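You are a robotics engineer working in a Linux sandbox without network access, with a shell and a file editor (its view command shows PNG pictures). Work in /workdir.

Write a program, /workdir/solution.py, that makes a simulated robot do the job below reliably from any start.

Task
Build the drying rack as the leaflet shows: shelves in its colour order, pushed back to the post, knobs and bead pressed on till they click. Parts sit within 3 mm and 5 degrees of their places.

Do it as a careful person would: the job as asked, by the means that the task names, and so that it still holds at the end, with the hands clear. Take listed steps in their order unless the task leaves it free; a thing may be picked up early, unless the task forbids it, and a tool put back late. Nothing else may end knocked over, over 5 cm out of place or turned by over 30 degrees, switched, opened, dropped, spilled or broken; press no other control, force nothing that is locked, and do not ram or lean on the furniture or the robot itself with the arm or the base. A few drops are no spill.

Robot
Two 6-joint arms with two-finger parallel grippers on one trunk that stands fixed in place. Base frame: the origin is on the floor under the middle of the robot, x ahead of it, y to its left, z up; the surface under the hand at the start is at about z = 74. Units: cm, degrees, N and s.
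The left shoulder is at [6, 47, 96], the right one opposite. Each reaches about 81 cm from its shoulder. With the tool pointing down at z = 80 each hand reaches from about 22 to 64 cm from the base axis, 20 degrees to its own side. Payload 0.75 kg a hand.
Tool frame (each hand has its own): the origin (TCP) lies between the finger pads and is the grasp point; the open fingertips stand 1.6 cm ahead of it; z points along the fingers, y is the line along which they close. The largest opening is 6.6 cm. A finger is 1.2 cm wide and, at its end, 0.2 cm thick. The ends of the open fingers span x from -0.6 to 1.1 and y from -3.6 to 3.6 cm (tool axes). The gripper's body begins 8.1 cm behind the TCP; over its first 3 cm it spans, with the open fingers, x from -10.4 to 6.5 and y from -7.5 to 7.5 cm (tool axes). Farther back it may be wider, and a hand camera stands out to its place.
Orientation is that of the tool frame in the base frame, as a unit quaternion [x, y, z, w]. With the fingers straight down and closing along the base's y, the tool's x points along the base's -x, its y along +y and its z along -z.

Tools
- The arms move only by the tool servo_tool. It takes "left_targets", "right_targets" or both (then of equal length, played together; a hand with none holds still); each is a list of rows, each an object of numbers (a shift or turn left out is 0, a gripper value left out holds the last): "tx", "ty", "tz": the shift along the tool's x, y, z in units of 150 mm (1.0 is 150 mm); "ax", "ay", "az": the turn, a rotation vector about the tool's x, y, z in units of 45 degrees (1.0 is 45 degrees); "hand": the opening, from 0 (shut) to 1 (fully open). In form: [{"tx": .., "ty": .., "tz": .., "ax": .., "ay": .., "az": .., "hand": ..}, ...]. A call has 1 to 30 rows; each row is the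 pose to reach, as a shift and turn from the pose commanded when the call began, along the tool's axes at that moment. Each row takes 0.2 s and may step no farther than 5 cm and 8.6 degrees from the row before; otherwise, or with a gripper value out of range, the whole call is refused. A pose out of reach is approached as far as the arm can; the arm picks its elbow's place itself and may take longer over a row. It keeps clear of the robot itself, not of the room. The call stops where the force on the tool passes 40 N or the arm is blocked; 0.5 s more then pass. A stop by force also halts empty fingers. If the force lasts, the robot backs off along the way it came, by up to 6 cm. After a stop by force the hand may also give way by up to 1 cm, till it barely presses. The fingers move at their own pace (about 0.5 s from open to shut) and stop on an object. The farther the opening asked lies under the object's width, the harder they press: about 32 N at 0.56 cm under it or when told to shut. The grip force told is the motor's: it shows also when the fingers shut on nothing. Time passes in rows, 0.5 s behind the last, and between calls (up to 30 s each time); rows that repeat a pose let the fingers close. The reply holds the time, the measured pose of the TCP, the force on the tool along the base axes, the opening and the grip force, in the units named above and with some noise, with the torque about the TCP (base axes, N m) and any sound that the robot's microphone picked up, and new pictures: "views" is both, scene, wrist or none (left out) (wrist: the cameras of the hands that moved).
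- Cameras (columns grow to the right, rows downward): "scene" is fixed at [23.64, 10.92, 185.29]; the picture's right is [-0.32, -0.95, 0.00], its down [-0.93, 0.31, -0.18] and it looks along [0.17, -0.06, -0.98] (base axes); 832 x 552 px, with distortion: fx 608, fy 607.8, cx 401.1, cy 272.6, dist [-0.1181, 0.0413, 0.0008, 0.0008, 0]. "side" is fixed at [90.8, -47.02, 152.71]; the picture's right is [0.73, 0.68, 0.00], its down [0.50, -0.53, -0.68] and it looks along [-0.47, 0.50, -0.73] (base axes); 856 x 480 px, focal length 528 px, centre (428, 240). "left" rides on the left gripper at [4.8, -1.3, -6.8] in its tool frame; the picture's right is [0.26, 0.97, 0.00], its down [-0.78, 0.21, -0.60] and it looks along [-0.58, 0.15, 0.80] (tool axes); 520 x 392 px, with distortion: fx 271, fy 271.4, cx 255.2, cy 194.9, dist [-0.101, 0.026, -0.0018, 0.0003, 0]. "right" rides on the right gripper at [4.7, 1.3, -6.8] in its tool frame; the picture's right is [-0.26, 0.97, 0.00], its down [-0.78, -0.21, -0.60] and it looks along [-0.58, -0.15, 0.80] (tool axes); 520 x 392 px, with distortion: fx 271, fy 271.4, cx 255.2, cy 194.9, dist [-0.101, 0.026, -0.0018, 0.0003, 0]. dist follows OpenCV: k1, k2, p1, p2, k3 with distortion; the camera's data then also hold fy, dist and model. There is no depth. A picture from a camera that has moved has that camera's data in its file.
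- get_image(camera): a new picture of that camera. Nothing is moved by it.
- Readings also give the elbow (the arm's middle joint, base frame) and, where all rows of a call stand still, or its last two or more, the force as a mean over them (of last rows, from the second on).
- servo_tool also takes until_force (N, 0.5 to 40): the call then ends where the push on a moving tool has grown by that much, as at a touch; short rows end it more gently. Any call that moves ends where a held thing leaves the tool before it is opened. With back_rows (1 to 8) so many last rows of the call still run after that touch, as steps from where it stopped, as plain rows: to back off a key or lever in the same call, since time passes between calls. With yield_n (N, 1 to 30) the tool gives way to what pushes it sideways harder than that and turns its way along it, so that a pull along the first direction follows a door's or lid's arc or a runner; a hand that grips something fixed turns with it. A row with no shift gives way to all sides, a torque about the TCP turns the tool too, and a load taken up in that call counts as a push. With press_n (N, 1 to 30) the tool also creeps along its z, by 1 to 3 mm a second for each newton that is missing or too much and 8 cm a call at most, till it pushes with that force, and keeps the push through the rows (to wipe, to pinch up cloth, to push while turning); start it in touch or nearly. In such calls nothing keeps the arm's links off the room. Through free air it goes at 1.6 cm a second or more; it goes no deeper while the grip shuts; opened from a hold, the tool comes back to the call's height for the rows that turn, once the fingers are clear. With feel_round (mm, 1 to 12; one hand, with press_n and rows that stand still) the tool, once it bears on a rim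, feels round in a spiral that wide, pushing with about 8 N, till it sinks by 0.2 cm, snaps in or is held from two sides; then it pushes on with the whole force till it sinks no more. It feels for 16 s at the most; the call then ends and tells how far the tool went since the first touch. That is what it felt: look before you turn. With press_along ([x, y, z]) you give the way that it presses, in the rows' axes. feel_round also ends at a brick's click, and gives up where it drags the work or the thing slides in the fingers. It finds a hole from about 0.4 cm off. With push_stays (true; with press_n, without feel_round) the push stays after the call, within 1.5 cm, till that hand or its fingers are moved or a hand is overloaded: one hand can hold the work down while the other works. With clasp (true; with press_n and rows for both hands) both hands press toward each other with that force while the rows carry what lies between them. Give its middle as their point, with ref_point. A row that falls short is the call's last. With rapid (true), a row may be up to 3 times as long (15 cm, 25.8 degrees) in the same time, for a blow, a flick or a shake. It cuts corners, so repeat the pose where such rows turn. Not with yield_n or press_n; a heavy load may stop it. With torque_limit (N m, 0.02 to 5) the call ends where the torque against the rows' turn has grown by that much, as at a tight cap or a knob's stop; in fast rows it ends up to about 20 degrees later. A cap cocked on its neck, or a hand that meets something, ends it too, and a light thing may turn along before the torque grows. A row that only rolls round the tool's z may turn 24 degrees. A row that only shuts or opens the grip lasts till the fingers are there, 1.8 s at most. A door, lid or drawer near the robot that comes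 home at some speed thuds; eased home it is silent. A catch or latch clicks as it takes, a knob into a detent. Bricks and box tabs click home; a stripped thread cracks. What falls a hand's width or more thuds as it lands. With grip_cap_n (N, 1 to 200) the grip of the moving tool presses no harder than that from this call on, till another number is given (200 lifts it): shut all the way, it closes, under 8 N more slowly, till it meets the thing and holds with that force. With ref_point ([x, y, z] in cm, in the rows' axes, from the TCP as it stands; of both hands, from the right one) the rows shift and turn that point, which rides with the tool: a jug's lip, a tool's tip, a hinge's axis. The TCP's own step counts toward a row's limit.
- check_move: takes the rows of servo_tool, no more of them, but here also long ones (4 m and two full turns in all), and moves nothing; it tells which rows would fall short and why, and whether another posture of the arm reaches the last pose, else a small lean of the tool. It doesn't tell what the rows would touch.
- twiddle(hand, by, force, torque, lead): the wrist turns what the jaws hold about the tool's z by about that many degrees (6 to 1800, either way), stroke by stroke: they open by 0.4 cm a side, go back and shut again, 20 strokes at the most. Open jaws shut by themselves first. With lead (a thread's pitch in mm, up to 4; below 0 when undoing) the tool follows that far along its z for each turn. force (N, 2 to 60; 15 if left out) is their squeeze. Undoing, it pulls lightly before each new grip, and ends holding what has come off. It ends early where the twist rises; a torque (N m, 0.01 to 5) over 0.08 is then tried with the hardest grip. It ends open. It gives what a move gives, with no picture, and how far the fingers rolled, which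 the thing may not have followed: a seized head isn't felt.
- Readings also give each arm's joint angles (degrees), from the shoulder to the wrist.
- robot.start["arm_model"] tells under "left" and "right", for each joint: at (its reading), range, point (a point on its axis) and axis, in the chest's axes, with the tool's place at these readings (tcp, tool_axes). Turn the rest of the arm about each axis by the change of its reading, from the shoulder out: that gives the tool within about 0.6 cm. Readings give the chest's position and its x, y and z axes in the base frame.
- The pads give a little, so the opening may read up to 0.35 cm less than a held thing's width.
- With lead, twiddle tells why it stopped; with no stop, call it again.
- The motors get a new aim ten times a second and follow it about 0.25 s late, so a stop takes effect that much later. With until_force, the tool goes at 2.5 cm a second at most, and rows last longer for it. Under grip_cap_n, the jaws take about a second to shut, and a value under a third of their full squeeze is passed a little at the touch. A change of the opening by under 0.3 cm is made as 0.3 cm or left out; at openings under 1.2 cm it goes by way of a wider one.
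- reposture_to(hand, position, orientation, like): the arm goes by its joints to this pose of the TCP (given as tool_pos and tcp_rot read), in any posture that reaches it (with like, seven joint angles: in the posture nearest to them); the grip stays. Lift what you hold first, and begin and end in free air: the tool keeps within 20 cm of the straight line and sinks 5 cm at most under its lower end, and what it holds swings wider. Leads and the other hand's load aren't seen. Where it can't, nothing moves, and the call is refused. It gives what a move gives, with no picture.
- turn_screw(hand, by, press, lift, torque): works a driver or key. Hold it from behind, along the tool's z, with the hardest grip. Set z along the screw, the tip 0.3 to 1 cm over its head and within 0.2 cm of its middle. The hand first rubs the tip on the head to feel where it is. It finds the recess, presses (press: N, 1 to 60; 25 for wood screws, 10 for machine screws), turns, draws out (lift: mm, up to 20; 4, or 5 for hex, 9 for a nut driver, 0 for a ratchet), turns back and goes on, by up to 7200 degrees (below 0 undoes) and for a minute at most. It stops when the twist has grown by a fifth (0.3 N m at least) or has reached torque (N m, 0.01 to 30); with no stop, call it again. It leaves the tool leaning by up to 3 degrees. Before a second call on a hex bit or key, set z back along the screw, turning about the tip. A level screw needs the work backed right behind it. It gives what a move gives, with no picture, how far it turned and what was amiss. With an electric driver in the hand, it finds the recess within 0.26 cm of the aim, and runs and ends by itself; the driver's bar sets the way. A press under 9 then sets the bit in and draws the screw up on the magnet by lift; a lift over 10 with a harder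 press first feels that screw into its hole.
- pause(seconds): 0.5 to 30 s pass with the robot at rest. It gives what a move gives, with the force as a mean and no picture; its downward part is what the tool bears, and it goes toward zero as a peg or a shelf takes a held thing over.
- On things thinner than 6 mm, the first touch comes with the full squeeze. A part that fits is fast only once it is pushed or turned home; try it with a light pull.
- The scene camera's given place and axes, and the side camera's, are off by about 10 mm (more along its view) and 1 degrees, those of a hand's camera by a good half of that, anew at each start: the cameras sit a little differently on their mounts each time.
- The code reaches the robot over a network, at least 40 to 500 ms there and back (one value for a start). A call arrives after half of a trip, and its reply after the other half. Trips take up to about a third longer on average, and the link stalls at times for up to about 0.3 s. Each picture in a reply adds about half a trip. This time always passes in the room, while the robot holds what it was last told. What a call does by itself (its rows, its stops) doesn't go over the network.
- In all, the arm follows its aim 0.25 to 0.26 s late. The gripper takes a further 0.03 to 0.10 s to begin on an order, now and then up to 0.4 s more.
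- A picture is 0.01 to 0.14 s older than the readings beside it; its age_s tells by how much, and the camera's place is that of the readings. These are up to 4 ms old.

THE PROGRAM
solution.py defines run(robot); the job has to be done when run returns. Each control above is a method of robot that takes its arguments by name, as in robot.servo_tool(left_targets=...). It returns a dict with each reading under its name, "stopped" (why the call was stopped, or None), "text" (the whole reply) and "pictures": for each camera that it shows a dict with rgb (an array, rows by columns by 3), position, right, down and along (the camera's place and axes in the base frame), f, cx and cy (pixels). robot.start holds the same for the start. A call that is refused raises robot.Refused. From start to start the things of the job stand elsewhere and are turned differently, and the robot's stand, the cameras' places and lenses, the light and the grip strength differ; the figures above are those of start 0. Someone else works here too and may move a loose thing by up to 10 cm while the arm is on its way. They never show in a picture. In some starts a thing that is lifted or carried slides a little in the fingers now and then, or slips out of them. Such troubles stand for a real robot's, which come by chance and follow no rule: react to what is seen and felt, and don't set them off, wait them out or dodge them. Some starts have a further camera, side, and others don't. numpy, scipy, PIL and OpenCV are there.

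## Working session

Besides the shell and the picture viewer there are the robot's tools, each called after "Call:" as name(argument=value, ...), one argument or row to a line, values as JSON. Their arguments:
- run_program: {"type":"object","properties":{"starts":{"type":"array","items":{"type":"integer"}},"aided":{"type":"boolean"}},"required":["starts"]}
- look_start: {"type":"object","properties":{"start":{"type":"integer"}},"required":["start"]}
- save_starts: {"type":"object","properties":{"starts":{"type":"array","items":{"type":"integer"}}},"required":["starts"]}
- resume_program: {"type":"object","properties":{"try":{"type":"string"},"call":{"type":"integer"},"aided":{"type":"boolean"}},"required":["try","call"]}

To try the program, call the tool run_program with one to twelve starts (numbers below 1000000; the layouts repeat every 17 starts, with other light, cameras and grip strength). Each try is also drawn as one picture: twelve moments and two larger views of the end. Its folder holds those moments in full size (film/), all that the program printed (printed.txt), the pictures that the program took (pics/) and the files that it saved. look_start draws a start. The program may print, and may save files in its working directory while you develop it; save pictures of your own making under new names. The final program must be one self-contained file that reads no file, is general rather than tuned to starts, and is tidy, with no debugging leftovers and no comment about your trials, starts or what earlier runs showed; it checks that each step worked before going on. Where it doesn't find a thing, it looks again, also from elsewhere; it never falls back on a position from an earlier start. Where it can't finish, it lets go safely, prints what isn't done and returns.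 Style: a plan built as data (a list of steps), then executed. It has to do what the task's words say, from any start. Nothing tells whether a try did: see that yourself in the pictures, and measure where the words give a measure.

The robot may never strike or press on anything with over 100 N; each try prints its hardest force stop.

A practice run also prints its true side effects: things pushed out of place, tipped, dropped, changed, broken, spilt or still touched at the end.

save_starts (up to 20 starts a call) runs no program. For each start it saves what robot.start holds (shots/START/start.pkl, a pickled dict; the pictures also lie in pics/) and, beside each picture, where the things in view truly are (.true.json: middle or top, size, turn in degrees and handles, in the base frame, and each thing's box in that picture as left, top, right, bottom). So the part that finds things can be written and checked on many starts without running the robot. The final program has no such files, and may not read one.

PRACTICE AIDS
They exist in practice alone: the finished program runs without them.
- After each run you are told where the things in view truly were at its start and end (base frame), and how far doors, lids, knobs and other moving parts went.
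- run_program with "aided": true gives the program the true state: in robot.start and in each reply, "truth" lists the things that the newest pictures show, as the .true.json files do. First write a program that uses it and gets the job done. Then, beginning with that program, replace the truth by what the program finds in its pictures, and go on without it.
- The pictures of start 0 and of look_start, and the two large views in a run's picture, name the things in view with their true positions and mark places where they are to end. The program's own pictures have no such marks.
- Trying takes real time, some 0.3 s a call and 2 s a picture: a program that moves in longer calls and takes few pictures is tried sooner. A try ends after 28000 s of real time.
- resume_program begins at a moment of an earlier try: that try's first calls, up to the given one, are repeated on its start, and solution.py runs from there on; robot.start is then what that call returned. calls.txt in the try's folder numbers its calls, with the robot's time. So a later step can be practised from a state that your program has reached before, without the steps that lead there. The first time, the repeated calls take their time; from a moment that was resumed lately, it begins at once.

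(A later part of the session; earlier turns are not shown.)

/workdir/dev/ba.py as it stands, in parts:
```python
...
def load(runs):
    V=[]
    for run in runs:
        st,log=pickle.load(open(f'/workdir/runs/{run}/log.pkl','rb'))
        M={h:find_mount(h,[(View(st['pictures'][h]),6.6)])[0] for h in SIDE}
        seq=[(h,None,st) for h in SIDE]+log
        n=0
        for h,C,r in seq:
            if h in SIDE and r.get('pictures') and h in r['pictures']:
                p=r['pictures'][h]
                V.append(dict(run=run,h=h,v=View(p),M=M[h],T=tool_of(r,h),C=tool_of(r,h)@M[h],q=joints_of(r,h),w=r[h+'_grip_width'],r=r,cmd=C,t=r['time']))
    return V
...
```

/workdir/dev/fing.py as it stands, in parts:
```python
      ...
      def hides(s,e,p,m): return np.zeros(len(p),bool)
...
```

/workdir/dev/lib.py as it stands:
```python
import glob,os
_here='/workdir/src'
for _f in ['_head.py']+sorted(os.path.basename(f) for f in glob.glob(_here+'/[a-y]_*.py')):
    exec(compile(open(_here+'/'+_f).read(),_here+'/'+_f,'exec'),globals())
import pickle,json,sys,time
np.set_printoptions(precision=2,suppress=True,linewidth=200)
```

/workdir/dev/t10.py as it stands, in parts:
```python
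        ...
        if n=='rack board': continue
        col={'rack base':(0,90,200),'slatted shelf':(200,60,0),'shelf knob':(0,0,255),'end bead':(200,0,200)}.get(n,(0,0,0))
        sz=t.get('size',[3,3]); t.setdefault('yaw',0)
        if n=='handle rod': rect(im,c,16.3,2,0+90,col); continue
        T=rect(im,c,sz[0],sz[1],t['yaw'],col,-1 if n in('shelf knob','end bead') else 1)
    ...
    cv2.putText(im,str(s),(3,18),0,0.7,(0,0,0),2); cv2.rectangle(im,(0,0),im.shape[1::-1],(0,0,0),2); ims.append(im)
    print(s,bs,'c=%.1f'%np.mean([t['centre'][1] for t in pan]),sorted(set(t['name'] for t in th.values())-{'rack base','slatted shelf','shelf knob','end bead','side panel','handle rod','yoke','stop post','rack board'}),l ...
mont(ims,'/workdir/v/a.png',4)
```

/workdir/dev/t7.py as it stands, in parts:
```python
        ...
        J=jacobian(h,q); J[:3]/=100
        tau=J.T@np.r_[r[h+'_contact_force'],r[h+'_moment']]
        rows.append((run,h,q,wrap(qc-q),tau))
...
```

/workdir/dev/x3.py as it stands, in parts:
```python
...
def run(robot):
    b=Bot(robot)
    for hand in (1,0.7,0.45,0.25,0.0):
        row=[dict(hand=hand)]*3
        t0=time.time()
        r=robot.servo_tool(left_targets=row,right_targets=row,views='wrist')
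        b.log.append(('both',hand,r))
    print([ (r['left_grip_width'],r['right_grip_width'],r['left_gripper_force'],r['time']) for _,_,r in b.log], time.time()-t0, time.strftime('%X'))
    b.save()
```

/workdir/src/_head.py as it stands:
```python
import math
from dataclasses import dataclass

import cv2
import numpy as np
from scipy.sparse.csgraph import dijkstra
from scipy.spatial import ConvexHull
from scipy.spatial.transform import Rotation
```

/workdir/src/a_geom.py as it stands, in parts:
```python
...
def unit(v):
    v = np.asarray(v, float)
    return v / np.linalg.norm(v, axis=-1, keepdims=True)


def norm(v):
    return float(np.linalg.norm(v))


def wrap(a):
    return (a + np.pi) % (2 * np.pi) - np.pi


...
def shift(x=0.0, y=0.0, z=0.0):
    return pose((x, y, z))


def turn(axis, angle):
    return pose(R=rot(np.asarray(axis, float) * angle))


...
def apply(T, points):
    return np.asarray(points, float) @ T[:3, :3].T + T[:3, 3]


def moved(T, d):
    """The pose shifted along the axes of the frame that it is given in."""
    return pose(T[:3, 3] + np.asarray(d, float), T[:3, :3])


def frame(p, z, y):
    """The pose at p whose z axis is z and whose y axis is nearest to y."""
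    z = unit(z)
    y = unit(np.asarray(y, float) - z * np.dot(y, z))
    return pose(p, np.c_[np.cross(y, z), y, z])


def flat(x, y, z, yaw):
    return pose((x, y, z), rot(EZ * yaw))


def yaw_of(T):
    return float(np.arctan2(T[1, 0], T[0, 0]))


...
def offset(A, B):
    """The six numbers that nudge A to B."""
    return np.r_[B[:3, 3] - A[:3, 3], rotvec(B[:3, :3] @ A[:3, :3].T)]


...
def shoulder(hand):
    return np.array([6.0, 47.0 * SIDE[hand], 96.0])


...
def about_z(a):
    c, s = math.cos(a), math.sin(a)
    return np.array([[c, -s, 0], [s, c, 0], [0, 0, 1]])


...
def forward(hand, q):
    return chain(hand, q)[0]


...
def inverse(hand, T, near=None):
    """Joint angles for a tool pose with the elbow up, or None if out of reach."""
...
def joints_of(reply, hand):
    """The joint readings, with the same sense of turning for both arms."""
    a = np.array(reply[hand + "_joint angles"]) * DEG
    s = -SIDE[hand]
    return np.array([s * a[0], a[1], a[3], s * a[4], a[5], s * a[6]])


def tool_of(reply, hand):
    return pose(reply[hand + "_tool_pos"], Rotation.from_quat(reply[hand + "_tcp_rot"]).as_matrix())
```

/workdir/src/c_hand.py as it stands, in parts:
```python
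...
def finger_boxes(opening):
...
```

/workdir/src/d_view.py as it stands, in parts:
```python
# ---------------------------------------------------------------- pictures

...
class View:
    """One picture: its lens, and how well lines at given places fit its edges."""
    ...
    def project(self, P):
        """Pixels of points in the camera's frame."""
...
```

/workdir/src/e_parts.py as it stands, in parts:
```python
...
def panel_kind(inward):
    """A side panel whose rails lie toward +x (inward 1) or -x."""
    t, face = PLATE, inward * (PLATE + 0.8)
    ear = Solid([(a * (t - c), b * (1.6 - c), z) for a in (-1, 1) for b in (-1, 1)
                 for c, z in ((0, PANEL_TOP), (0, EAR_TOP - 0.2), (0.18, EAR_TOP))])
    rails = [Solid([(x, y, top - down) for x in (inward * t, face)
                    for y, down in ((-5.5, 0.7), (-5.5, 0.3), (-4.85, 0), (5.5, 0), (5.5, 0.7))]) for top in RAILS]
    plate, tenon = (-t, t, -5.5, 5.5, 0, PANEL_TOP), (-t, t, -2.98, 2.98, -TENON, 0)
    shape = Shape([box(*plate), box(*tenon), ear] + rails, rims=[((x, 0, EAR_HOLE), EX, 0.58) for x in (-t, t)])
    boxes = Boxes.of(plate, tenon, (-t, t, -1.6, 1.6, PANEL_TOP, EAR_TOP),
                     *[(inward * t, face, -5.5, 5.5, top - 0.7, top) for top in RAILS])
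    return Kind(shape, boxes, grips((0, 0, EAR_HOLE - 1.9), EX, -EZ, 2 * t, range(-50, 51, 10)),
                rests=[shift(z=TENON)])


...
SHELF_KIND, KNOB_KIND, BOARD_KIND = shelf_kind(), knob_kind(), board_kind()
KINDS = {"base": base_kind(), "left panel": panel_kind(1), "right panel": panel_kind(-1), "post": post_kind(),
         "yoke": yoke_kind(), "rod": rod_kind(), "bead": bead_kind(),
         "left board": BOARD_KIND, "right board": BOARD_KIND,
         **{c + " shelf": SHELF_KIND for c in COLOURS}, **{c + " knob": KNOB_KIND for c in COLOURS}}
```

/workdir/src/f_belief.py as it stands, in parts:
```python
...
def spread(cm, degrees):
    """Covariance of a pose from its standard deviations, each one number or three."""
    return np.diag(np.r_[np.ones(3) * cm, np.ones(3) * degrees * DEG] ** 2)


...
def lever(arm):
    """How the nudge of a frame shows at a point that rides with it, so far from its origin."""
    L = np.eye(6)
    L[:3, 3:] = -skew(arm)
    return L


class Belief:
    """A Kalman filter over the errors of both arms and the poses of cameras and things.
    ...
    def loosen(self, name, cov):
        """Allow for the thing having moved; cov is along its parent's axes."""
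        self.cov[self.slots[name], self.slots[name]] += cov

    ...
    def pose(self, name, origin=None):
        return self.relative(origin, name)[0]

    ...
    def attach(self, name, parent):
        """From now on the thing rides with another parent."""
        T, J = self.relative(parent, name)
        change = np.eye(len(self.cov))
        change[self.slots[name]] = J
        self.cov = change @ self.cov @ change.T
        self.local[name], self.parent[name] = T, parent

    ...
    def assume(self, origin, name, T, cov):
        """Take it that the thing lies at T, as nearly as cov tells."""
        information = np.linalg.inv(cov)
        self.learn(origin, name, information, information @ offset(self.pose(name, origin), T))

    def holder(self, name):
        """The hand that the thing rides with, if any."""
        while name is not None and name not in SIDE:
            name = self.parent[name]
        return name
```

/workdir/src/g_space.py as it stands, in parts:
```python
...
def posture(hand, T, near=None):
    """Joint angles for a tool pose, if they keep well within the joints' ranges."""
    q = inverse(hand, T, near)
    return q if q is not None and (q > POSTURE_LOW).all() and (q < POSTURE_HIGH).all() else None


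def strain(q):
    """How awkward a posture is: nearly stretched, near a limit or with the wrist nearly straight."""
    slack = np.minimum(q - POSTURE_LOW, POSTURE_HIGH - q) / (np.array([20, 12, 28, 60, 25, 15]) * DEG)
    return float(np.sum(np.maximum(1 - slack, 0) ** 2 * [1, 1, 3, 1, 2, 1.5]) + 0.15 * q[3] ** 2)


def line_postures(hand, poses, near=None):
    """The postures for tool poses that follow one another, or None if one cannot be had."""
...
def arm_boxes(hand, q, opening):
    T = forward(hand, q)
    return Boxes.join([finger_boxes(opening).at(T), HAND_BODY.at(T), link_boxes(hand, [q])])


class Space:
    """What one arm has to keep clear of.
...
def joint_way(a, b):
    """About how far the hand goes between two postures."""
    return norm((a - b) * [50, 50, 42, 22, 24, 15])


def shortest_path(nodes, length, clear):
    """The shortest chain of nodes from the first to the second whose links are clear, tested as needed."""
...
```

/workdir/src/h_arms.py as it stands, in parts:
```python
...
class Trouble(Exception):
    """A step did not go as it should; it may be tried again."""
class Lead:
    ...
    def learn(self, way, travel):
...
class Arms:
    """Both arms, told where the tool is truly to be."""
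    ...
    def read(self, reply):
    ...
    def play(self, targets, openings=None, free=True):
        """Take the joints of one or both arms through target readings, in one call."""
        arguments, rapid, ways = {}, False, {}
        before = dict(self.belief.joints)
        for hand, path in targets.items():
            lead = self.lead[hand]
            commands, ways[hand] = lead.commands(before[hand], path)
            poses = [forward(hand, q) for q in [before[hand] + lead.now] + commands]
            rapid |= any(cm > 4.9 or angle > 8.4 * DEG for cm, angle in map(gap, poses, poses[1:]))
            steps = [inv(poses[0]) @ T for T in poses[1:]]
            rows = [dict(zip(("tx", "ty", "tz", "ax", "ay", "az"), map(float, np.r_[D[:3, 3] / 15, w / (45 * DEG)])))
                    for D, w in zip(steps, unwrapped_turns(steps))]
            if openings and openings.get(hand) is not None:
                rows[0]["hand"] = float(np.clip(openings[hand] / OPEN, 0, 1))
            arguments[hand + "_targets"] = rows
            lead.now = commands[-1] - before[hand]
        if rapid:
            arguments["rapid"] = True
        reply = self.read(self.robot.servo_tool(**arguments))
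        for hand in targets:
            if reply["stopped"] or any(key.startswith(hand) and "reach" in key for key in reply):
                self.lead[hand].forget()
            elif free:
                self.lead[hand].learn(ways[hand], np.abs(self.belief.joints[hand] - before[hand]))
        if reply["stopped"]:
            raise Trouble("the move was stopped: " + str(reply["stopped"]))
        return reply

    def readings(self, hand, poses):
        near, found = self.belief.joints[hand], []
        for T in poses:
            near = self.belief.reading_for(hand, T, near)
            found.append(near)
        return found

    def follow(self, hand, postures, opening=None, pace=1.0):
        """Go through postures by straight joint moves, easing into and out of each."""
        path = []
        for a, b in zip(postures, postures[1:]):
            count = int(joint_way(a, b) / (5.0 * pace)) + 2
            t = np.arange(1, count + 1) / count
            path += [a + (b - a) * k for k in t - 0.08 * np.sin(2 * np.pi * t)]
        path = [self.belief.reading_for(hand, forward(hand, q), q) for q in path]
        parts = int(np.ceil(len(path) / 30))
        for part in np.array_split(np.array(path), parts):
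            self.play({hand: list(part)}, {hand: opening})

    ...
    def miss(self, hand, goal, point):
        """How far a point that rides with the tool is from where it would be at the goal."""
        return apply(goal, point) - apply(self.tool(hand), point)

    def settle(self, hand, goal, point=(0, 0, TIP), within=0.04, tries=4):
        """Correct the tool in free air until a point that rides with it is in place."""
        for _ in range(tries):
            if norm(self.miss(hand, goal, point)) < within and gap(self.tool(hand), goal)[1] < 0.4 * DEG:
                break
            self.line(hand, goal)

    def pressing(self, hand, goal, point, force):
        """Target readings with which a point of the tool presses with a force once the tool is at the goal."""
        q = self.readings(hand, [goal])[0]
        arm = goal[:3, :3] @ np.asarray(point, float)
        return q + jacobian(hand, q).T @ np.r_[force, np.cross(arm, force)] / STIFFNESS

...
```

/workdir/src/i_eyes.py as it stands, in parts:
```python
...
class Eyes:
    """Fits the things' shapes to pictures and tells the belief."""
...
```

```bash
cd /workdir && cat > src/k_hands.py <<'E'
# ------------------------------------------------------- taking and carrying

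REST = np.array([30, -18, 112, 0, 80, 0]) * DEG
ASIDE = np.array([88, -16, 112, 0, 80, 0]) * DEG
HOVER = 5.5
SPARE = 1.3


@dataclass
class Choice:
    """How a thing is to be taken: by which hand and grip, turned how where it lies and where it goes."""
    hand: str
    grip: Grip
    take: np.ndarray
    put: np.ndarray
    cost: float


def backed(T, cm):
    return T @ shift(z=-cm)


class Hands:
    """Moves that any step needs: getting about, looking, taking and letting go."""

    def __init__(self, robot):
        self.belief = Belief()
        self.arms = Arms(robot, self.belief)
        self.eyes = Eyes(robot, self.belief, self.arms)
        self.fixed = [FURNITURE]

    def things(self):
        return [name for name in KINDS if name in self.belief.local]

    def boxes(self, name, origin=None):
        return KINDS[name].boxes.at(self.belief.pose(name, origin))

    def held(self, hand):
        return [name for name in self.things() if self.belief.holder(name) == hand]

    def arm(self, hand):
        return Boxes.join([arm_boxes(hand, self.arms.posture(hand), self.arms.opening[hand])]
                          + [self.boxes(name) for name in self.held(hand)])

    def space(self, hand, opening, touch=(), without=(), more=(), alone=False):
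        """What the arm has to keep clear of; alone leaves out the other arm and what either holds."""
        lying = [n for n in self.things() if not self.belief.holder(n) and n not in (*touch, *without)]
        obstacles = self.fixed + [self.boxes(n) for n in lying] + list(more) + ([] if alone else [self.arm(OTHER[hand])])
        load = [] if alone else [self.boxes(n, hand) for n in self.held(hand)]
        return Space(hand, opening, obstacles, [self.boxes(n) for n in touch], Boxes.join(load) if load else None)

    def go(self, hand, q, opening=None):
        """Take the arm to a posture along a clear route."""
        if q is None:
            raise Trouble("out of the %s arm's reach" % hand)
        start = self.arms.posture(hand)
        if joint_way(start, q) < 0.5 and opening is None:
            return
        width = max(self.arms.opening[hand], opening or 0)
        route = self.space(hand, width).route(start, q)
        if route is None and not self.held(OTHER[hand]) and not self.resting(OTHER[hand]):
            self.rest(OTHER[hand])
            route = self.space(hand, width).route(start, q)
        if route is None:
            raise Trouble("no clear way for the %s arm" % hand)
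        self.arms.follow(hand, route, opening, 0.8 if self.held(hand) else 1.2)

    def travel(self, hand, goal, opening=None):
        self.go(hand, posture(hand, goal), opening)

    def rest(self, hand, where=REST):
        self.go(hand, where * [-SIDE[hand], 1, 1, 1, 1, 1])

    def resting(self, hand):
        return any(joint_way(self.arms.posture(hand), q * [-SIDE[hand], 1, 1, 1, 1, 1]) < 4 for q in (REST, ASIDE))

    def sweep(self, hand, poses, opening):
        """The room that an arm takes up at some tool poses."""
        postures = [posture(hand, T) for T in poses]
        return Boxes.join([arm_boxes(hand, q, opening) for q in postures if q is not None])

    def make_way(self, hand, poses):
        """Put the other arm to rest if it stands where this one is to work."""
        if not self.held(OTHER[hand]) and self.arm(OTHER[hand]).room(self.sweep(hand, poses, OPEN)).min() < 2.5:
            self.rest(OTHER[hand])

    def viewpoints(self, hand, points, far, way=None, avoid=(), screens=()):
        """Postures from which the hand's camera sees the points, the best first; way is the wanted line of sight."""
        points = np.reshape(points, (-1, 3))
        middle, mount = points.mean(0), self.belief.local[hand + " camera"]
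        outward = math.atan2(*(middle - shoulder(hand))[1::-1])
        sight = mount[:3, :3] @ unit([0, -0.22, 1])
        now, found = self.arms.posture(hand), []
        for tilt, swing in [(0, 0)] + [(t, s) for t in (20, 40, 60) for s in (-50, -25, 0, 25, 50)] + [(20, 180)]:
            lean = rot(EZ * (outward + swing * DEG)) @ rot(EY * (180 - tilt) * DEG)
            for roll in range(0, 360, 20):
                R = lean @ about_z(roll * DEG)
                for cm in (far, far * 1.3):
                    q = posture(hand, pose(middle - R @ (mount[:3, 3] + sight * cm), R))
                    if q is not None:
                        off = 0 if way is None else 6 * (1 - R @ sight @ unit(way))
                        found.append((off + 0.5 * strain(q) + joint_way(now, q) / 60 + (cm > far) * 0.4, q))
        found = sorted(found, key=lambda item: item[0])[:160]
        if not found:
            return []
        room = self.space(hand, OPEN, more=avoid).room([q for _, q in found])
        blocks = Boxes.join([self.boxes(n) for n in self.things() if KINDS[n] is not BOARD_KIND
                             and self.belief.holder(n) is None] + list(screens))
        good = []
        for (cost, q), left in zip(found, room):
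            if left >= SAFE_GAP:
                T = forward(hand, q)
                eye = apply(T, mount[:3, 3])
                near = points + unit(eye - points) * 1.3
                hidden = Boxes.join([blocks, finger_boxes(OPEN).at(T)]).hides(eye, near, -0.05)
                seen = apply(inv(T @ mount), points)
                hidden |= (np.abs(seen[:, :2]) > seen[:, 2:] * [0.85, 0.66]).any(1)
                if hidden.mean() < 0.7:
                    good.append((cost + 4 * hidden.mean(), q))
        return [q for _, q in sorted(good, key=lambda item: item[0])]

    def watch(self, hand, points, far=18, way=None, avoid=(), screens=()):
        """Take the hand's camera to where it sees the points; False if there is no such place."""
        for q in self.viewpoints(hand, points, far, way, avoid, screens)[:2]:
            try:
                self.go(hand, q, OPEN)
                return True
            except Trouble as trouble:
                trace("note", str(trouble))
        return False

    def rated(self, hand, grip, places, steps, space):
        """The cost of each place of a thing at which the hand can be, and be at each of the steps from there."""
        costs, postures = {}, []
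        for index, place in enumerate(places):
            tool = place @ grip.tool
            line = line_postures(hand, [tool] + [step(tool) for step in steps])
            if line is not None:
                costs[index] = strain(line[0]) + 0.4 * max(map(strain, line[1:]))
                postures += line
        if not costs:
            return {}
        room = space.room(postures).reshape(len(costs), -1).min(1)
        return {index: cost + 2 * max(0.0, 0.1 - left) for (index, cost), left in zip(costs.items(), room) if left > 0}

    def choose(self, name, goal, steps, hands=tuple(SIDE), lift=3.0):
        """The best way to take a thing so that it can be put at the goal, coming by the given shifts."""
        kind, now, choices = KINDS[name], self.belief.pose(name), []
        takes, puts = [now @ t for t in kind.turns], [goal @ t for t in kind.turns]
        ways_in = [lambda T, d=d: moved(T, d) for d in steps] + [lambda T: backed(T, HOVER * 0.7)]
        ways_up = [lambda T: backed(T, HOVER), lambda T: moved(T, EZ * lift)]
        for hand in hands:
            opening = min(OPEN, max(g.width for g in kind.grips) + SPARE)
            here = self.space(hand, opening, touch=[name], alone=True)
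            there = self.space(hand, opening, without=[name], alone=True)
            there.all = Boxes.join([there.all, kind.boxes.at(goal)])
            for grip in kind.grips:
                level = [i for i, T in enumerate(takes) if abs((T @ grip.tool)[2, 1]) < 0.5]
                take = self.rated(hand, grip, [takes[i] for i in level], ways_up, here)
                take = {level[i]: cost + 8 * abs((takes[level[i]] @ grip.tool)[2, 1]) for i, cost in take.items()}
                put = take and self.rated(hand, grip, puts, ways_in, there)
                put = {i: cost + 3 * abs((puts[i] @ grip.tool)[2, 1]) for i, cost in put.items()}
                if put:
                    i, j = min(take, key=take.get), min(put, key=put.get)
                    choices.append(Choice(hand, grip, kind.turns[i], kind.turns[j], grip.cost + 0.6 * take[i] + put[j]))
        return min(choices, key=lambda choice: choice.cost, default=None)

    def take(self, name, choice):
        """Bring the fingers to a thing, by sight, and shut them on it."""
        hand, arms, width = choice.hand, self.arms, choice.grip.width

        def goal():
            return self.belief.pose(name) @ choice.take @ choice.grip.tool

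        self.make_way(hand, [goal(), backed(goal(), HOVER)])
        for _ in range(3):
            before = goal()
            self.travel(hand, backed(before, HOVER), OPEN)
            if not self.eyes.look(hand, name):
                raise Missing(name)
            if gap(before, goal())[0] < 1.2 and gap(before, goal())[1] < 10 * DEG:
                break
        arms.line(hand, backed(goal(), HOVER - 1.5), 0.8, min(OPEN, width + self.spare(name)))
        arms.line(hand, backed(goal(), 2.0), 1.2)
        if norm(arms.miss(hand, backed(goal(), 2.0), (0, 0, TIP))) > 0.08:
            arms.settle(hand, backed(goal(), 1.6), within=0.08, tries=2)
        arms.line(hand, goal(), 1.0)
        if norm(arms.miss(hand, goal(), (0, 0, TIP))) > 0.5:
            arms.line(hand, backed(goal(), HOVER), free=False)
            raise Trouble("the fingers did not get down to the " + name)
        arms.settle(hand, goal(), within=0.08, tries=2)
        found = arms.grip(hand, 0)
        trace("note", "grip %s %.2f for %.2f, force %s" % (name, found, width, arms.reply[hand + "_gripper_force"]))
        if not width - 0.6 < found < width + 0.3:
            arms.grip(hand, width + self.spare(name))
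            arms.line(hand, backed(arms.tool(hand), HOVER))
            self.belief.loosen(name, SHIFTED)
            raise Trouble("the fingers did not shut on the %s as they should" % name)
        self.belief.attach(name, hand)
        self.belief.loosen(name, spread((0.03, 0.1, 0.03), (1.0, 0.7, 1.0)))
        self.centre_in_fingers(name, inv(choice.take @ choice.grip.tool))

    @staticmethod
    def spare(name):
        return 0.6 if name == "base" else SPARE

    def centre_in_fingers(self, name, planned):
        """Shut fingers have the thing midway between them, with its faces along theirs."""
        belief, tip = self.belief, np.array([0.38, 0, TIP])
        now = belief.local[name]
        rows = lever(tip - now[:3, 3])
        d = rows @ offset(now, planned)
        information = np.diag([0, 1 / 0.03 ** 2, 0, 1 / (0.8 * DEG) ** 2, 0, 1 / (0.8 * DEG) ** 2])
        belief.learn(belief.parent[name], name, rows.T @ information @ rows, rows.T @ information @ d)

    def lift(self, hand, name, cm):
        self.arms.line(hand, moved(self.arms.tool(hand), EZ * cm), 1.2, free=False)

    def let_go(self, hand, name, parent=None, back=HOVER * 0.7):
        """Open the fingers and draw them back."""
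        width = self.arms.opening[hand]
        self.belief.attach(name, parent)
        self.belief.loosen(name, spread(0.08, 1.0))
        self.arms.grip(hand, min(OPEN, width + self.spare(name) + 0.1))
        self.arms.line(hand, backed(self.arms.tool(hand), back), 1.5, free=False)


class Missing(Trouble):
    """A thing is not where it was thought to be."""

    def __init__(self, name):
        super().__init__("the %s is not where it was" % name)
        self.name = name
E
cat > src/m_rack.py <<'E'
# ---------------------------------------------------------- building the rack

FACING = -90 * DEG
FLAT = spread((50, 50, 0.03), (0.1, 0.1, 500))


@dataclass
class Seat:
    """Where a part belongs: its pose on its parent, and the way along which it goes in.

    gates are the distances short of the seat at which its nose has to find an opening.
    """
    parent: str
    pose: np.ndarray
    way: np.ndarray
    gates: tuple
    nose: tuple
    sights: tuple = ()
    sight_way: tuple = (0, 1, -0.7)
    raised: float = 0.0


def panel_seat(side):
    x = side * SLOT_X
    return Seat("base", shift(x, SLOT_Y, 0), -EZ, (TENON,), (0, 0, -TENON),
                [(x, -3.8, 0), (x, 2.2, 0), (x, -6.3, 3), (x, 4.7, 3), (x, -6.3, 9), (0, -7.6, 0)], (side * 0.7, 0.7, -0.6))


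def shelf_seat(level):
    z = RAILS[level]
    return Seat("base", shift(0, POST_Y - POST[0] - SHELF_HALF, z), EY, (11.4,), (0, SHELF_HALF, 0),
                [(x, y, z + 1.4) for x in (-5, 5) for y in (-6.5, -10)], (0, 0.6, -0.8), 0.7)


def knob_seat(colour):
    return Seat(colour + " shelf", shift(0, PEG_Y, SHELF_HIGH + KNOB[1]), -EZ, (PEG_TOP - SHELF_HIGH,), (0, 0, -KNOB[1]))


EARS = [(x, SLOT_Y + y, EAR_TOP) for x in (-SLOT_X, SLOT_X) for y in (-1.6, 1.6)]
SEATS = {
    "left panel": panel_seat(-1),
    "right panel": panel_seat(1),
    "post": Seat("base", shift(0, POST_Y, -POST_DEPTH), -EZ, (POST_DEPTH,), (0, 0, 0),
                 [(0, POST_Y, 0), (0, POST_Y, 3), (0, POST_Y, 7)], (0, 1, -0.6)),
    "yoke": Seat("base", shift(0, SLOT_Y, PANEL_TOP + PLATE), -EZ, (EAR_TOP - PANEL_TOP,), (0, 0, -PLATE),
                 [(x, y, z - 1.5) for x, y, z in EARS] + [(x, -3.4, EAR_TOP + 1.2) for x in (-8, 0, 8)], (0.3, 1, -0.35)),
    "rod": Seat("base", frame((-SLOT_X - PLATE, SLOT_Y, EAR_HOLE), EX, EZ), EX,
                (ROD_LENGTH, ROD_LENGTH - 2 * SLOT_X), (0, 0, ROD_LENGTH), EARS + [(-9, SLOT_Y, EAR_HOLE)], (-0.2, 0.8, -0.6)),
    "bead": Seat("rod", shift(z=ROD_LENGTH - ROD_TIP + BEAD[1]), -EZ, (ROD_TIP,), (0, 0, -BEAD[1])),
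}


class Builder(Hands):
    """The steps of the leaflet."""

    def __init__(self, robot):
        super().__init__(robot)
        self.seats = dict(SEATS)

    # The base

    def base_room(self, places):
        """How clear the base is of everything else on the table at each (x, y, yaw)."""
        others = self.fixed[1:] + [self.boxes(n) for n in self.things() if n != "base"]
        return KINDS["base"].boxes.at([self.base_at(p) for p in places]).room(Boxes.join(others))

    @staticmethod
    def base_at(place):
        return flat(place[0], place[1], TABLE + BASE[2], place[2])

    def site(self):
        """Where both arms reach the rack best, with its front toward them."""
        places = np.array([(x, y, FACING + a * DEG) for x in np.arange(39, 55) for y in np.arange(-18, 18.1, 0.5)
                           for a in range(-20, 21, 5)])
        x, y, yaw = places.T
        cost = ((x - 41) / 4) ** 2 + (y / 3) ** 2 + ((yaw - FACING - y / 50) / (10 * DEG)) ** 2
        order = np.argsort(cost)
        for part in np.array_split(order, 20):
            free = part[self.base_room(places[part]) > 1.0]
            if len(free):
                return places[free[0]]
        raise Trouble("there is no room for the base")

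    def base_path(self, site):
        """Poses along which the base can slide and turn to the site."""
        T = self.belief.pose("base")
        start = np.r_[T[:2, 3], site[2] + wrap(yaw_of(T) - site[2])]
        middle = np.mean([self.belief.pose(hand + " board")[1, 3] for hand in SIDE])
        nodes = [start, site] + [np.array([x, middle + dy, yaw]) for x in np.arange(39, 55, 3.0)
                                 for dy in (-1.5, 0, 1.5) for yaw in (start[2], site[2])]
        least = min(0.7, self.base_room([start])[0] - 0.1)

        def length(a, b):
            return norm((a - b) * [1, 1, 9]) + 0.5 + max(0, a[0] + b[0] - 88) * abs(a[2] - b[2])

        def between(a, b):
            count = int(norm((a - b) * [1, 1, 14]) / 1.2) + 1
            return [a + (b - a) * (k + 1) / count for k in range(count)]

        for need in (max(least, 0.7), least, least - 0.5):
            path = shortest_path(nodes, length, lambda i, j: self.base_room(between(nodes[i], nodes[j])).min() >= need)
            if path:
                return [self.base_at(p) for a, b in zip(path, path[1:]) for p in between(a, b)]
        raise Trouble("there is no room to turn the base")

    def square_base(self):
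        """Slide the base, by one of its slots, to where the rack is to stand."""
        site = self.site()
        trace("note", "site %s" % site)
        for _ in range(7):
            now = self.belief.pose("base")
            cm, angle = gap(now, self.base_at(site))
            if cm < 0.9 and angle < 4 * DEG:
                return
            path, best = self.base_path(site), None
            for hand in SIDE:
                space = self.space(hand, 3.0, without=["base"], alone=True)
                for grip in KINDS["base"].grips:
                    postures = line_postures(hand, [backed(now @ grip.tool, HOVER), now @ grip.tool]) or []
                    for place in path if postures else ():
                        q = posture(hand, place @ grip.tool, postures[-1])
                        if q is None or posture(hand, backed(place @ grip.tool, HOVER), q) is None:
                            break
                        postures.append(q)
                    if len(postures) > 2:
                        count = int(np.argmin(np.r_[space.room(postures), -1] > 0)) - 2
                        worth = 10 * count / len(path) - grip.cost - 0.3 * max(map(strain, postures[:max(count, 0) + 2]))
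                        if count > 0 and (best is None or worth > best[0]):
                            best = worth, count, Choice(hand, grip, np.eye(4), np.eye(4), 0)
            if best is None:
                raise Trouble("no hand can move the base")
            _, count, choice = best
            trace("note", "drag %s %d/%d cost %.2f" % (choice.hand, count, len(path), choice.grip.cost))
            self.drag(choice, path[:count])
        raise Trouble("the base did not come to its site")

    def drag(self, choice, path):
        hand = choice.hand
        self.make_way(hand, [T @ choice.grip.tool for T in path[::4] + path[-1:]])
        self.take("base", choice)
        hold = inv(self.belief.local["base"])
        poses = [moved(T @ hold, EZ * 0.1) for T in path]
        for part in np.array_split(np.array(poses), len(poses) // 30 + 1):
            self.arms.play({hand: self.arms.readings(hand, part)}, free=False)
        self.arms.line(hand, poses[-1], free=False)
        self.let_go(hand, "base", back=HOVER)
        self.belief.loosen("base", spread(0.6, (2, 2, 8)))
        self.belief.assume(None, "base", self.base_at(np.r_[path[-1][:2, 3], yaw_of(path[-1])]), FLAT)
        self.arms.grip(hand, OPEN)
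        if not self.eyes.look(hand, "base"):
            raise Missing("base")

    # Parts that go into a seat

    def seated(self, name, short=0.0, put=np.eye(4), raised=0.0):
        """The part's pose in the room when it is so far short of its seat."""
        seat = self.seats[name]
        return moved(self.belief.pose(seat.parent) @ shift(*(-seat.way * short)) @ seat.pose @ put, EZ * raised)

    def way(self, name):
        seat = self.seats[name]
        return self.belief.pose(seat.parent)[:3, :3] @ seat.way

    def short(self, name):
        """How far the part is short of its seat."""
        return float(self.way(name) @ (self.seated(name)[:3, 3] - self.belief.pose(name)[:3, 3]))

    def nose(self, name, put):
        return apply(self.belief.local[name] @ inv(put), self.seats[name].nose)

    def tool_for(self, name, choice, short, raised=0.0):
        return self.seated(name, short, choice.put, raised) @ inv(self.belief.local[name])

    def fetch(self, name, hands=tuple(SIDE)):
        """Take a part and bring it before its seat."""
        seat = self.seats[name]
        first = seat.gates[0]
        steps = [-self.way(name) * d + EZ * seat.raised for d in (first / 2, first + 2.5)]
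        choice = self.choose(name, self.seated(name), steps, hands)
        if choice is None:
            raise Trouble("no hand can take the %s to its place" % name)
        trace("note", "choice %s %s cost %.2f grip %.2f" % (name, choice.hand, choice.cost, choice.grip.cost))
        self.take(name, choice)
        choice.put = choice.put @ inv(choice.take)
        self.lift(choice.hand, name, 3.0)
        self.eyes.look(choice.hand, name)
        return choice

    def bring(self, name, choice, watched):
        """Carry the part before its seat, with the other hand's camera looking on if asked."""
        seat, hand = self.seats[name], choice.hand
        first = seat.gates[0]
        poses = [self.tool_for(name, choice, d, seat.raised) for d in (first + 2.5, first, first / 2, 0)]
        cameras = [hand]
        if watched:
            parent = self.belief.pose(seat.parent)
            sweep = self.sweep(hand, poses + [backed(poses[-1], HOVER)], self.arms.opening[hand] + SPARE)
            loads = KINDS[name].boxes.at([T @ self.belief.local[name] for T in poses])
            if self.watch(OTHER[hand], apply(parent, seat.sights), 19, parent[:3, :3] @ seat.sight_way,
                          [sweep, loads], [self.sweep(hand, poses[1:2], self.arms.opening[hand])]):
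                cameras.insert(0, OTHER[hand])
        if len(cameras) == 1:
            self.make_way(hand, poses)
        self.travel(hand, poses[0])
        return cameras

    def align(self, name, choice, short, cameras, marks):
        """Set the part's nose before an opening, by sight."""
        hand, seat = choice.hand, self.seats[name]
        self.arms.line(hand, self.tool_for(name, choice, short + 0.8, seat.raised), 1.5)
        for _ in range(3):
            before = self.tool_for(name, choice, short + 0.8, seat.raised)
            seen = set().union(*[self.eyes.look(camera, *marks, name) for camera in cameras])
            if name not in seen:
                raise Trouble("the %s cannot be seen in the fingers" % name)
            goal, nose = self.tool_for(name, choice, short + 0.8, seat.raised), self.nose(name, choice.put)
            change = norm(apply(goal, nose) - apply(before, nose))
            trace("note", "align %s change %.2f miss %s" % (name, change, self.arms.miss(hand, goal, nose)))
            if change < 0.25:
                break
            self.arms.settle(hand, goal, nose, 0.1, 2)
        for before in (0.5, 0.25):
            self.arms.line(hand, self.tool_for(name, choice, short + before, seat.raised))
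        self.arms.settle(hand, self.tool_for(name, choice, short + 0.25, seat.raised), nose, 0.04)
        trace("miss", name, self.arms.miss(hand, self.tool_for(name, choice, short + 0.25, seat.raised), nose))

    def press(self, name, choice, short, newtons, aside=(0, 0, 0), rows=3):
        """Press the part toward a point of its way in."""
        hand, arms = choice.hand, self.arms
        goal = moved(self.tool_for(name, choice, short), aside)
        start = arms.readings(hand, [arms.tool(hand)])[0]
        end = arms.pressing(hand, goal, self.nose(name, choice.put), self.way(name) * newtons)
        arms.play({hand: [start + (end - start) * (k + 1) / rows for k in range(rows)]}, free=False)
        trace("note", "press %s %.1f N: short %.2f F %s" % (name, newtons, self.short(name), arms.reply[hand + "_contact_force"]))

    def enter(self, name, choice, gate, deep):
        """Take the nose through an opening; False if it stays on the rim."""
        hand, seat = choice.hand, self.seats[name]
        self.arms.line(hand, self.tool_for(name, choice, gate - deep, seat.raised), 0.4, free=False)
        trace("miss", name, self.arms.miss(hand, self.tool_for(name, choice, gate - deep, seat.raised), self.nose(name, choice.put)))
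        return self.short(name) < gate - deep * 0.55

    def fit(self, name, marks, hands=tuple(SIDE), keep=False):
        """Take a part and put it into its seat."""
        choice = self.fetch(name, hands)
        seat, hand = self.seats[name], choice.hand
        cameras = self.bring(name, choice, True)
        for gate in seat.gates:
            for _ in range(3):
                self.align(name, choice, gate, cameras, marks)
                if self.enter(name, choice, gate, 0.9):
                    break
            else:
                raise Trouble("the %s does not go in" % name)
        self.arms.line(hand, self.tool_for(name, choice, 0.3, seat.raised), 1.0, free=False)
        self.arms.line(hand, self.tool_for(name, choice, 0.0), 0.5, free=False)
        if seat.way[2]:
            self.press(name, choice, 0.0, 3.0)
        else:
            self.arms.line(hand, self.tool_for(name, choice, 0.0), 0.5, free=False)
        trace("miss", name, self.arms.miss(hand, self.tool_for(name, choice, 0), self.nose(name, choice.put)))
        if not keep:
            self.let_go(hand, name, seat.parent)
            self.eyes.look(cameras[0], *marks, name)
            trace("seat", name, offset(self.seated(name, 0, choice.put), self.belief.pose(name)))
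        return choice
E
cat > dev/devrun.py <<'E'
"""Development harness: tracing, truth start, checkpoints."""
import lib
from lib import *
import traceback
class Counted:
    def __init__(s,robot,n=0): s.robot=robot; s.n=n; s.start=robot.start; s.Refused=robot.Refused; s.last=robot.start; s.truth={}
    def __getattr__(s,k):
        f=getattr(s.robot,k)
        def g(**kw):
            r=f(**kw); s.n+=1; s.last=r
            extra={a:b for a,b in r.items() if not a.startswith(('left_','right_','chest','time','text','pictures','truth','stopped','left joints','right joints'))}
            if extra or r['stopped']: log('   !',k,r['stopped'],extra)
            CALLS.append((s.n,k,kw,{a:b for a,b in r.items() if a not in('pictures','text')}))
            return r
        return g
CALLS=[]; G={}
def log(*a):
    R=G.get('robot'); line=('%4d %6.1f '%(R.n,R.last['time']) if R else '')+' '.join(str(x) for x in a)
    G['file'].write(line+'\n'); G['file'].flush()
U=np.array([1,1,1,57.3,57.3,57.3])
def trace(kind,*a):
    if kind=='see':
        cam,name,view,m,prior,sur=a
        log('  see',cam,name,'sup %.2f n %d far %.0f sur %.0f'%(m.support,len(m.points),norm(m.points.mean(0)),sur),offset(prior,m.pose)*U)
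        if G.get('view') is not view: G['view']=view; G['im']=cv2.resize(view.rgb[...,::-1],None,fx=2,fy=2,interpolation=cv2.INTER_CUBIC)
        for u,v in (view.project(m.points)+0.5)*2-0.5: cv2.circle(G['im'],(int(round(u)),int(round(v))),1,(0,255,0) if m.support>=lib.SURE else (255,0,255),-1)
        os.makedirs('ov',exist_ok=True); cv2.imwrite('ov/%03d_%s.jpg'%(G['robot'].n,cam),G['im'])
    elif kind=='seat': log('  seat',a[0],a[1]*U)
    else: log(' ',kind,*a)
lib.trace=trace
def start_truth(layout):
    th={}
    for f in glob.glob(f'/workdir/shots/{layout}/pics/*.true.json'):
        for t in json.load(open(f))['things']: th[t['name'],tuple(t['centre'])]=t
    return list(th.values())
def which_layout(start):
    b=[t for t in start['truth'] if t['name']=='rack base'][0]['centre']
    return min(range(17),key=lambda s:norm(np.array([t for t in start_truth(s) if t['name']=='rack base'][0]['centre'])-b))
def colour_of(layout,t):
    st=pickle.load(open(f'/workdir/shots/{layout}/start.pkl','rb')); best=None
    for cam in('scene','side'):
        p=st['pictures'][cam]; v=View(p)
        for tt in json.load(open(f'/workdir/shots/{layout}/pics/000_{cam}.true.json'))['things']:
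            if tt['name']==t['name'] and tt['centre']==t['centre']:
                x0,y0,x1,y1=tt['box']; px=v.rgb[max(y0,0):y1,max(x0,0):x1].reshape(-1,3).astype(float); r,g,b=px.T; s=px.sum(1)+30
                sc={'blue':((b-r)/s>0.2)&(b>g*1.2)&(g>r),'green':((g-r)/s>0.15)&(g>b*1.2),'yellow':((g-b)/s>0.24)&(r>g),'red':((r-g)/s>0.3)}
                for c,m in sc.items():
                    if (c in('blue','yellow'))==(t['centre'][1]>np.mean([u['centre'][1] for u in start_truth(layout) if u['name']=='side panel'])) and len(m) and (best is None or m.mean()>best[0]): best=(m.mean(),c)
    return best[1]
def true_poses(layout):
    out={}; T=start_truth(layout); pans=sorted([t for t in T if t['name']=='side panel'],key=lambda t:-t['centre'][1])
    for t,nm,sg in zip(pans,('left','right'),(1,-1)):
        yaw=(t['yaw']-(0 if sg>0 else 180))*DEG; P=flat(*t['centre'][:2],74.6+TENON,yaw)@shift(-0.4*sg,0,0); out[nm+' panel']=P
        out[nm+' board']=moved(P@shift(12.5*sg,-10,0),EZ*(74-P[2,3]))
    for t in T:
        n=t['name']; c=np.array(t['centre']); yaw=t.get('yaw',0)*DEG
        if n=='rack base': out['base']=flat(c[0],c[1],76,yaw)
        if n=='stop post': out['post']=flat(c[0],c[1],74.6,0)
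        if n=='yoke': out['yoke']=flat(c[0],c[1],76.03,yaw)
        if n=='handle rod': out['rod']=frame(c,out['left board'][:3,0],EZ)@shift(z=-6.42)
        if n=='end bead': out['bead']=frame(c,out['right board'][:3,0],EZ)
        if n=='slatted shelf': out[colour_of(layout,t)+' shelf']=flat(c[0],c[1],c[2]-0.89,yaw)@shift(0,2.28,0)
        if n=='shelf knob': out[colour_of(layout,t)+' knob']=flat(*c,0)@turn(EX,(t['tilt'] if t['tilt']>60 else 0)*DEG)
    return out
def init_from_truth(b,layout):
    for n,T in true_poses(layout).items():
        b.belief.put(n,T,spread((0.15,0.15,0.05),(0.3,0.3,1.0)) if 'shelf' not in n and 'knob' not in n else spread(0.2,(3,3,1)))
def save(b,step):
    R=G['robot']; b.arms.robot=b.eyes.robot=None; rep=b.arms.reply; b.arms.reply=None
    pickle.dump(b,open('ck_%03d_%s.pkl'%(R.n,step.replace(' ','_')),'wb')); b.arms.robot=b.eyes.robot=R; b.arms.reply=rep
def begin(robot,n=0):
    G['file']=open('log.txt','w'); G['robot']=Counted(robot,n); return G['robot']
def load(robot,path):
    n=int(os.path.basename(path)[3:6]); R=begin(robot,n); b=pickle.load(open(path,'rb')); b.arms.robot=b.eyes.robot=R; b.arms.read(R.start); return b
def finish():
    pickle.dump(CALLS,open('calls.pkl','wb'))
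def steps(b,plan):
    try:
        for name,f in plan:
            save(b,name); log('STEP',name); f()
    except Exception as e:
        log(traceback.format_exc()); print('failed',name,repr(e))
    finish()
E
cat > dev/fake.py <<'E'
"""A kinematic stand-in for the robot, to try the planning."""
import devrun
from devrun import *
class Fake:
    class Refused(Exception): pass
    def __init__(s,layout):
        s.start=pickle.load(open(f'/workdir/shots/{layout}/start.pkl','rb')); s.t=0; s.b=None
        s.q={h:inverse(h,tool_of(s.start,h),joints_of(s.start,h)) for h in SIDE}; s.cmd={h:forward(h,s.q[h]) for h in SIDE}; s.w={h:6.6 for h in SIDE}; s.width=None
    def reply(s):
        r={'time':s.t,'stopped':None,'pictures':{}}
        for h in SIDE:
            T=forward(h,s.q[h]); a=s.q[h]/DEG; g=-SIDE[h]
            r.update({h+'_tool_pos':T[:3,3],h+'_tcp_rot':Rotation.from_matrix(T[:3,:3]).as_quat(),h+'_joint angles':[g*a[0],a[1],0,a[2],g*a[3],a[4],g*a[5]],h+'_grip_width':s.w[h],h+'_gripper_force':0,h+'_contact_force':[0,0,0]})
        return r
    def servo_tool(s,rapid=False,**kw):
        for h in SIDE:
            rows=kw.get(h+'_targets')
            if not rows: continue
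            assert len(rows)<=30; C=s.cmd[h]; last=C
            for r in rows:
                T=C@pose(np.array([r.get(k,0) for k in('tx','ty','tz')])*15,rot(np.array([r.get(k,0) for k in('ax','ay','az')])*45*DEG))
                cm,an=gap(last,T); assert cm<(15 if rapid else 5) and an<(25.8 if rapid else 8.6)*DEG,(cm,an/DEG); last=T
                qc=inverse(h,T,s.q[h])
                if qc is None: log('FAKE out of reach',h); continue
                s.q[h]=np.clip(s.q[h],qc-PLAY,qc+PLAY)
                if 'hand' in r: s.w[h]=r['hand']*6.6 if r['hand']>0 else s.width
            s.cmd[h]=last; n=len(rows)
        s.t+=0.2*n+0.75; return s.reply()
    def get_image(s,camera): s.t+=0.4; return s.reply()
def make(layout):
    F=Fake(layout); R=begin(F); lib.find_mount=lambda h,s:(CAMERA_MOUNT[h],1)
    b=Builder(R); init_from_truth(b,layout)
    def look(cam,*names): R.get_image(camera=cam); return set(names)
    b.eyes.look=look; take=b.take
    def t(name,choice): F.width=choice.grip.width; return take(name,choice)
    b.take=t; devrun.save=lambda *a:None
    return b
E
cat > dev/t13.py <<'E'
from fake import *
os.makedirs('/tmp/fk',exist_ok=True); os.chdir('/tmp/fk')
for layout in map(int,sys.argv[1:]):
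    t0=time.time(); b=make(layout)
    for i,c in enumerate(COLOURS): b.seats[c+' shelf']=shelf_seat(i); b.seats[c+' knob']=knob_seat(c)
    plan=[('base',b.square_base)]+[(n,lambda n=n:b.fit(n,['base'])) for n in('left panel','right panel','post','yoke','rod')]+[(c+' shelf',lambda c=c:b.fit(c+' shelf',['base'])) for c in COLOURS]
    steps(b,plan); L=open('log.txt').read().split('\n')
    print(layout,'%.0fs'%(time.time()-t0),L[-2][:12],[l[l.index('note')+5:].replace('choice ','').replace(' cost','').replace(' grip','') for l in L if any(k in l for k in('choice ','drag','site','no clear')) and 'note' in l],[l for l in L if 'FAKE' in l][:1])
E
cd dev && python t13.py 15 0; tail -20 /tmp/fk/log.txt
```

```text
failed rod AssertionError((3.5214329395449138, 27.040542592546245))
15 5s  ['site [41.    0.   -1.57]', 'drag right 8/8 0.00', 'left panel left 0.03 0.00', 'right panel right 0.03 0.00', 'post left 0.82 0.78', 'yoke right 0.22 0.20', 'rod left 0.09 0.05'] []
failed rod AssertionError((3.521042523343743, 27.04415422125622))
0 4s  ['site [41.    0.   -1.57]', 'drag left 23/23 0.00', 'left panel left 0.03 0.00', 'right panel right 0.03 0.00', 'post left 0.82 0.78', 'yoke right 0.23 0.20', 'rod left 0.08 0.05'] []
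                  ^^^^^^^^^^^^^^^^^^^^^^^^^^^^^^^^^^^^^^^^^^^^^^^^^^^^^^^^^^^^^^^^^^^^^^^^
  File "/workdir/src/k_hands.py", line 126, in watch
    self.go(hand, q, OPEN)
    ~~~~~~~^^^^^^^^^^^^^^^
  File "/workdir/src/k_hands.py", line 66, in go
    self.arms.follow(hand, route, opening, 0.8 if self.held(hand) else 1.2)
    ~~~~~~~~~~~~~~~~^^^^^^^^^^^^^^^^^^^^^^^^^^^^^^^^^^^^^^^^^^^^^^^^^^^^^^^
  File "/workdir/src/h_arms.py", line 123, in follow
    self.play({hand: list(part)}, {hand: opening})
    ~~~~~~~~~^^^^^^^^^^^^^^^^^^^^^^^^^^^^^^^^^^^^^
  File "/workdir/src/h_arms.py", line 96, in play
    reply = self.read(self.robot.servo_tool(**arguments))
                      ~~~~~~~~~~~~~~~~~~~~~^^^^^^^^^^^^^
  File "/workdir/dev/devrun.py", line 10, in g
    r=f(**kw); s.n+=1; s.last=r
  File "/workdir/dev/fake.py", line 22, in servo_tool
    cm,an=gap(last,T); assert cm<(15 if rapid else 5) and an<(25.8 if rapid else 8.6)*DEG,(cm,an/DEG); last=T
                              ^^^^^^^^^^^^^^^^^^^^^^^^^^^^^^^^^^^^^^^^^^^^^^^^^^^^^^^^^^^
AssertionError: (3.521042523343743, 27.04415422125622)
```

```bash
cd /workdir && python - <<'E'
p='src/h_arms.py'; s=open(p).read()
s=s.replace("""            count = int(joint_way(a, b) / (5.0 * pace)) + 2
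""","""            poses = [forward(hand, a + (b - a) * k) for k in np.linspace(0, 1, 7)]
            cm, angle = 6 * np.max(list(map(gap, poses, poses[1:])), axis=0)
            count = int(max(cm / 5.0, angle / (11 * DEG), np.abs(b - a).max() / (12 * DEG)) / pace) + 2
""")
open(p,'w').write(s)
E
cd dev && python t13.py 0 1 2 3 4 5 6 7 8 9 10 11 12 13 14 15 16 2>&1 | sed "s/'//g; s/ panel / /g; s/ shelf / /g; s/left left/lp L/; s/right right/rp R/; s/ left/ L/g; s/ right/ R/g"
```

```text
failed blue Trouble(no hand can take the blue to its place)
0 3s  [site [41.    0.   -1.57], drag L 23/23 0.00, lp L 0.03 0.00, rp R 0.03 0.00, post L 0.82 0.78, yoke R 0.23 0.20, rod L 0.08 0.05] []
failed blue Trouble(no hand can take the blue to its place)
1 4s  [site [41.    2.5  -1.57], drag L 25/39 0.44, drag L 14/14 0.00, lp L 0.00 0.00, rp R 0.06 0.05, post L 0.16 0.13, yoke R 0.34 0.20, rod L 0.11 0.05] []
failed blue Trouble(no hand can take the blue to its place)
2 3s  [site [41.    3.   -1.57], drag L 27/27 0.00, lp L 0.00 0.00, rp R 0.08 0.05, post L 0.14 0.13, yoke R 0.43 0.20, rod L 0.12 0.05] []
failed blue Trouble(no hand can take the blue to its place)
3 4s  [site [47.    9.5  -1.48], drag L 30/30 0.11, lp L 0.00 0.00, rp R 1.10 0.79, post L 0.13 0.13, yoke R 3.00 1.59, rod L 0.09 0.05, no clear way for the R arm, no clear way for the R arm] []
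Traceback (most recent call last):
  File "/workdir/dev/t13.py", line 4, in <module>
    t0=time.time(); b=make(layout)
                      ~~~~^^^^^^^^
  File "/workdir/dev/fake.py", line 32, in make
    b=Builder(R); init_from_truth(b,layout)
                  ~~~~~~~~~~~~~~~^^^^^^^^^^
  File "/workdir/dev/devrun.py", line 66, in init_from_truth
    for n,T in true_poses(layout).items():
               ~~~~~~~~~~^^^^^^^^
  File "/workdir/dev/devrun.py", line 62, in true_poses
    if n==slatted shelf: out[colour_of(layout,t)+ shelf]=flat(c[0],c[1],c[2]-0.89,yaw)@shift(0,2.28,0)
                               ~~~~~~~~~^^^^^^^^^^
  File "/workdir/dev/devrun.py", line 45, in colour_of
    x0,y0,x1,y1=tt[box]; px=v.rgb[max(y0,0):y1,max(x0,0):x1].reshape(-1,3).astype(float); r,g,b=px.T; s=px.sum(1)+30
                ~~^^^^^^^
KeyError: box
```

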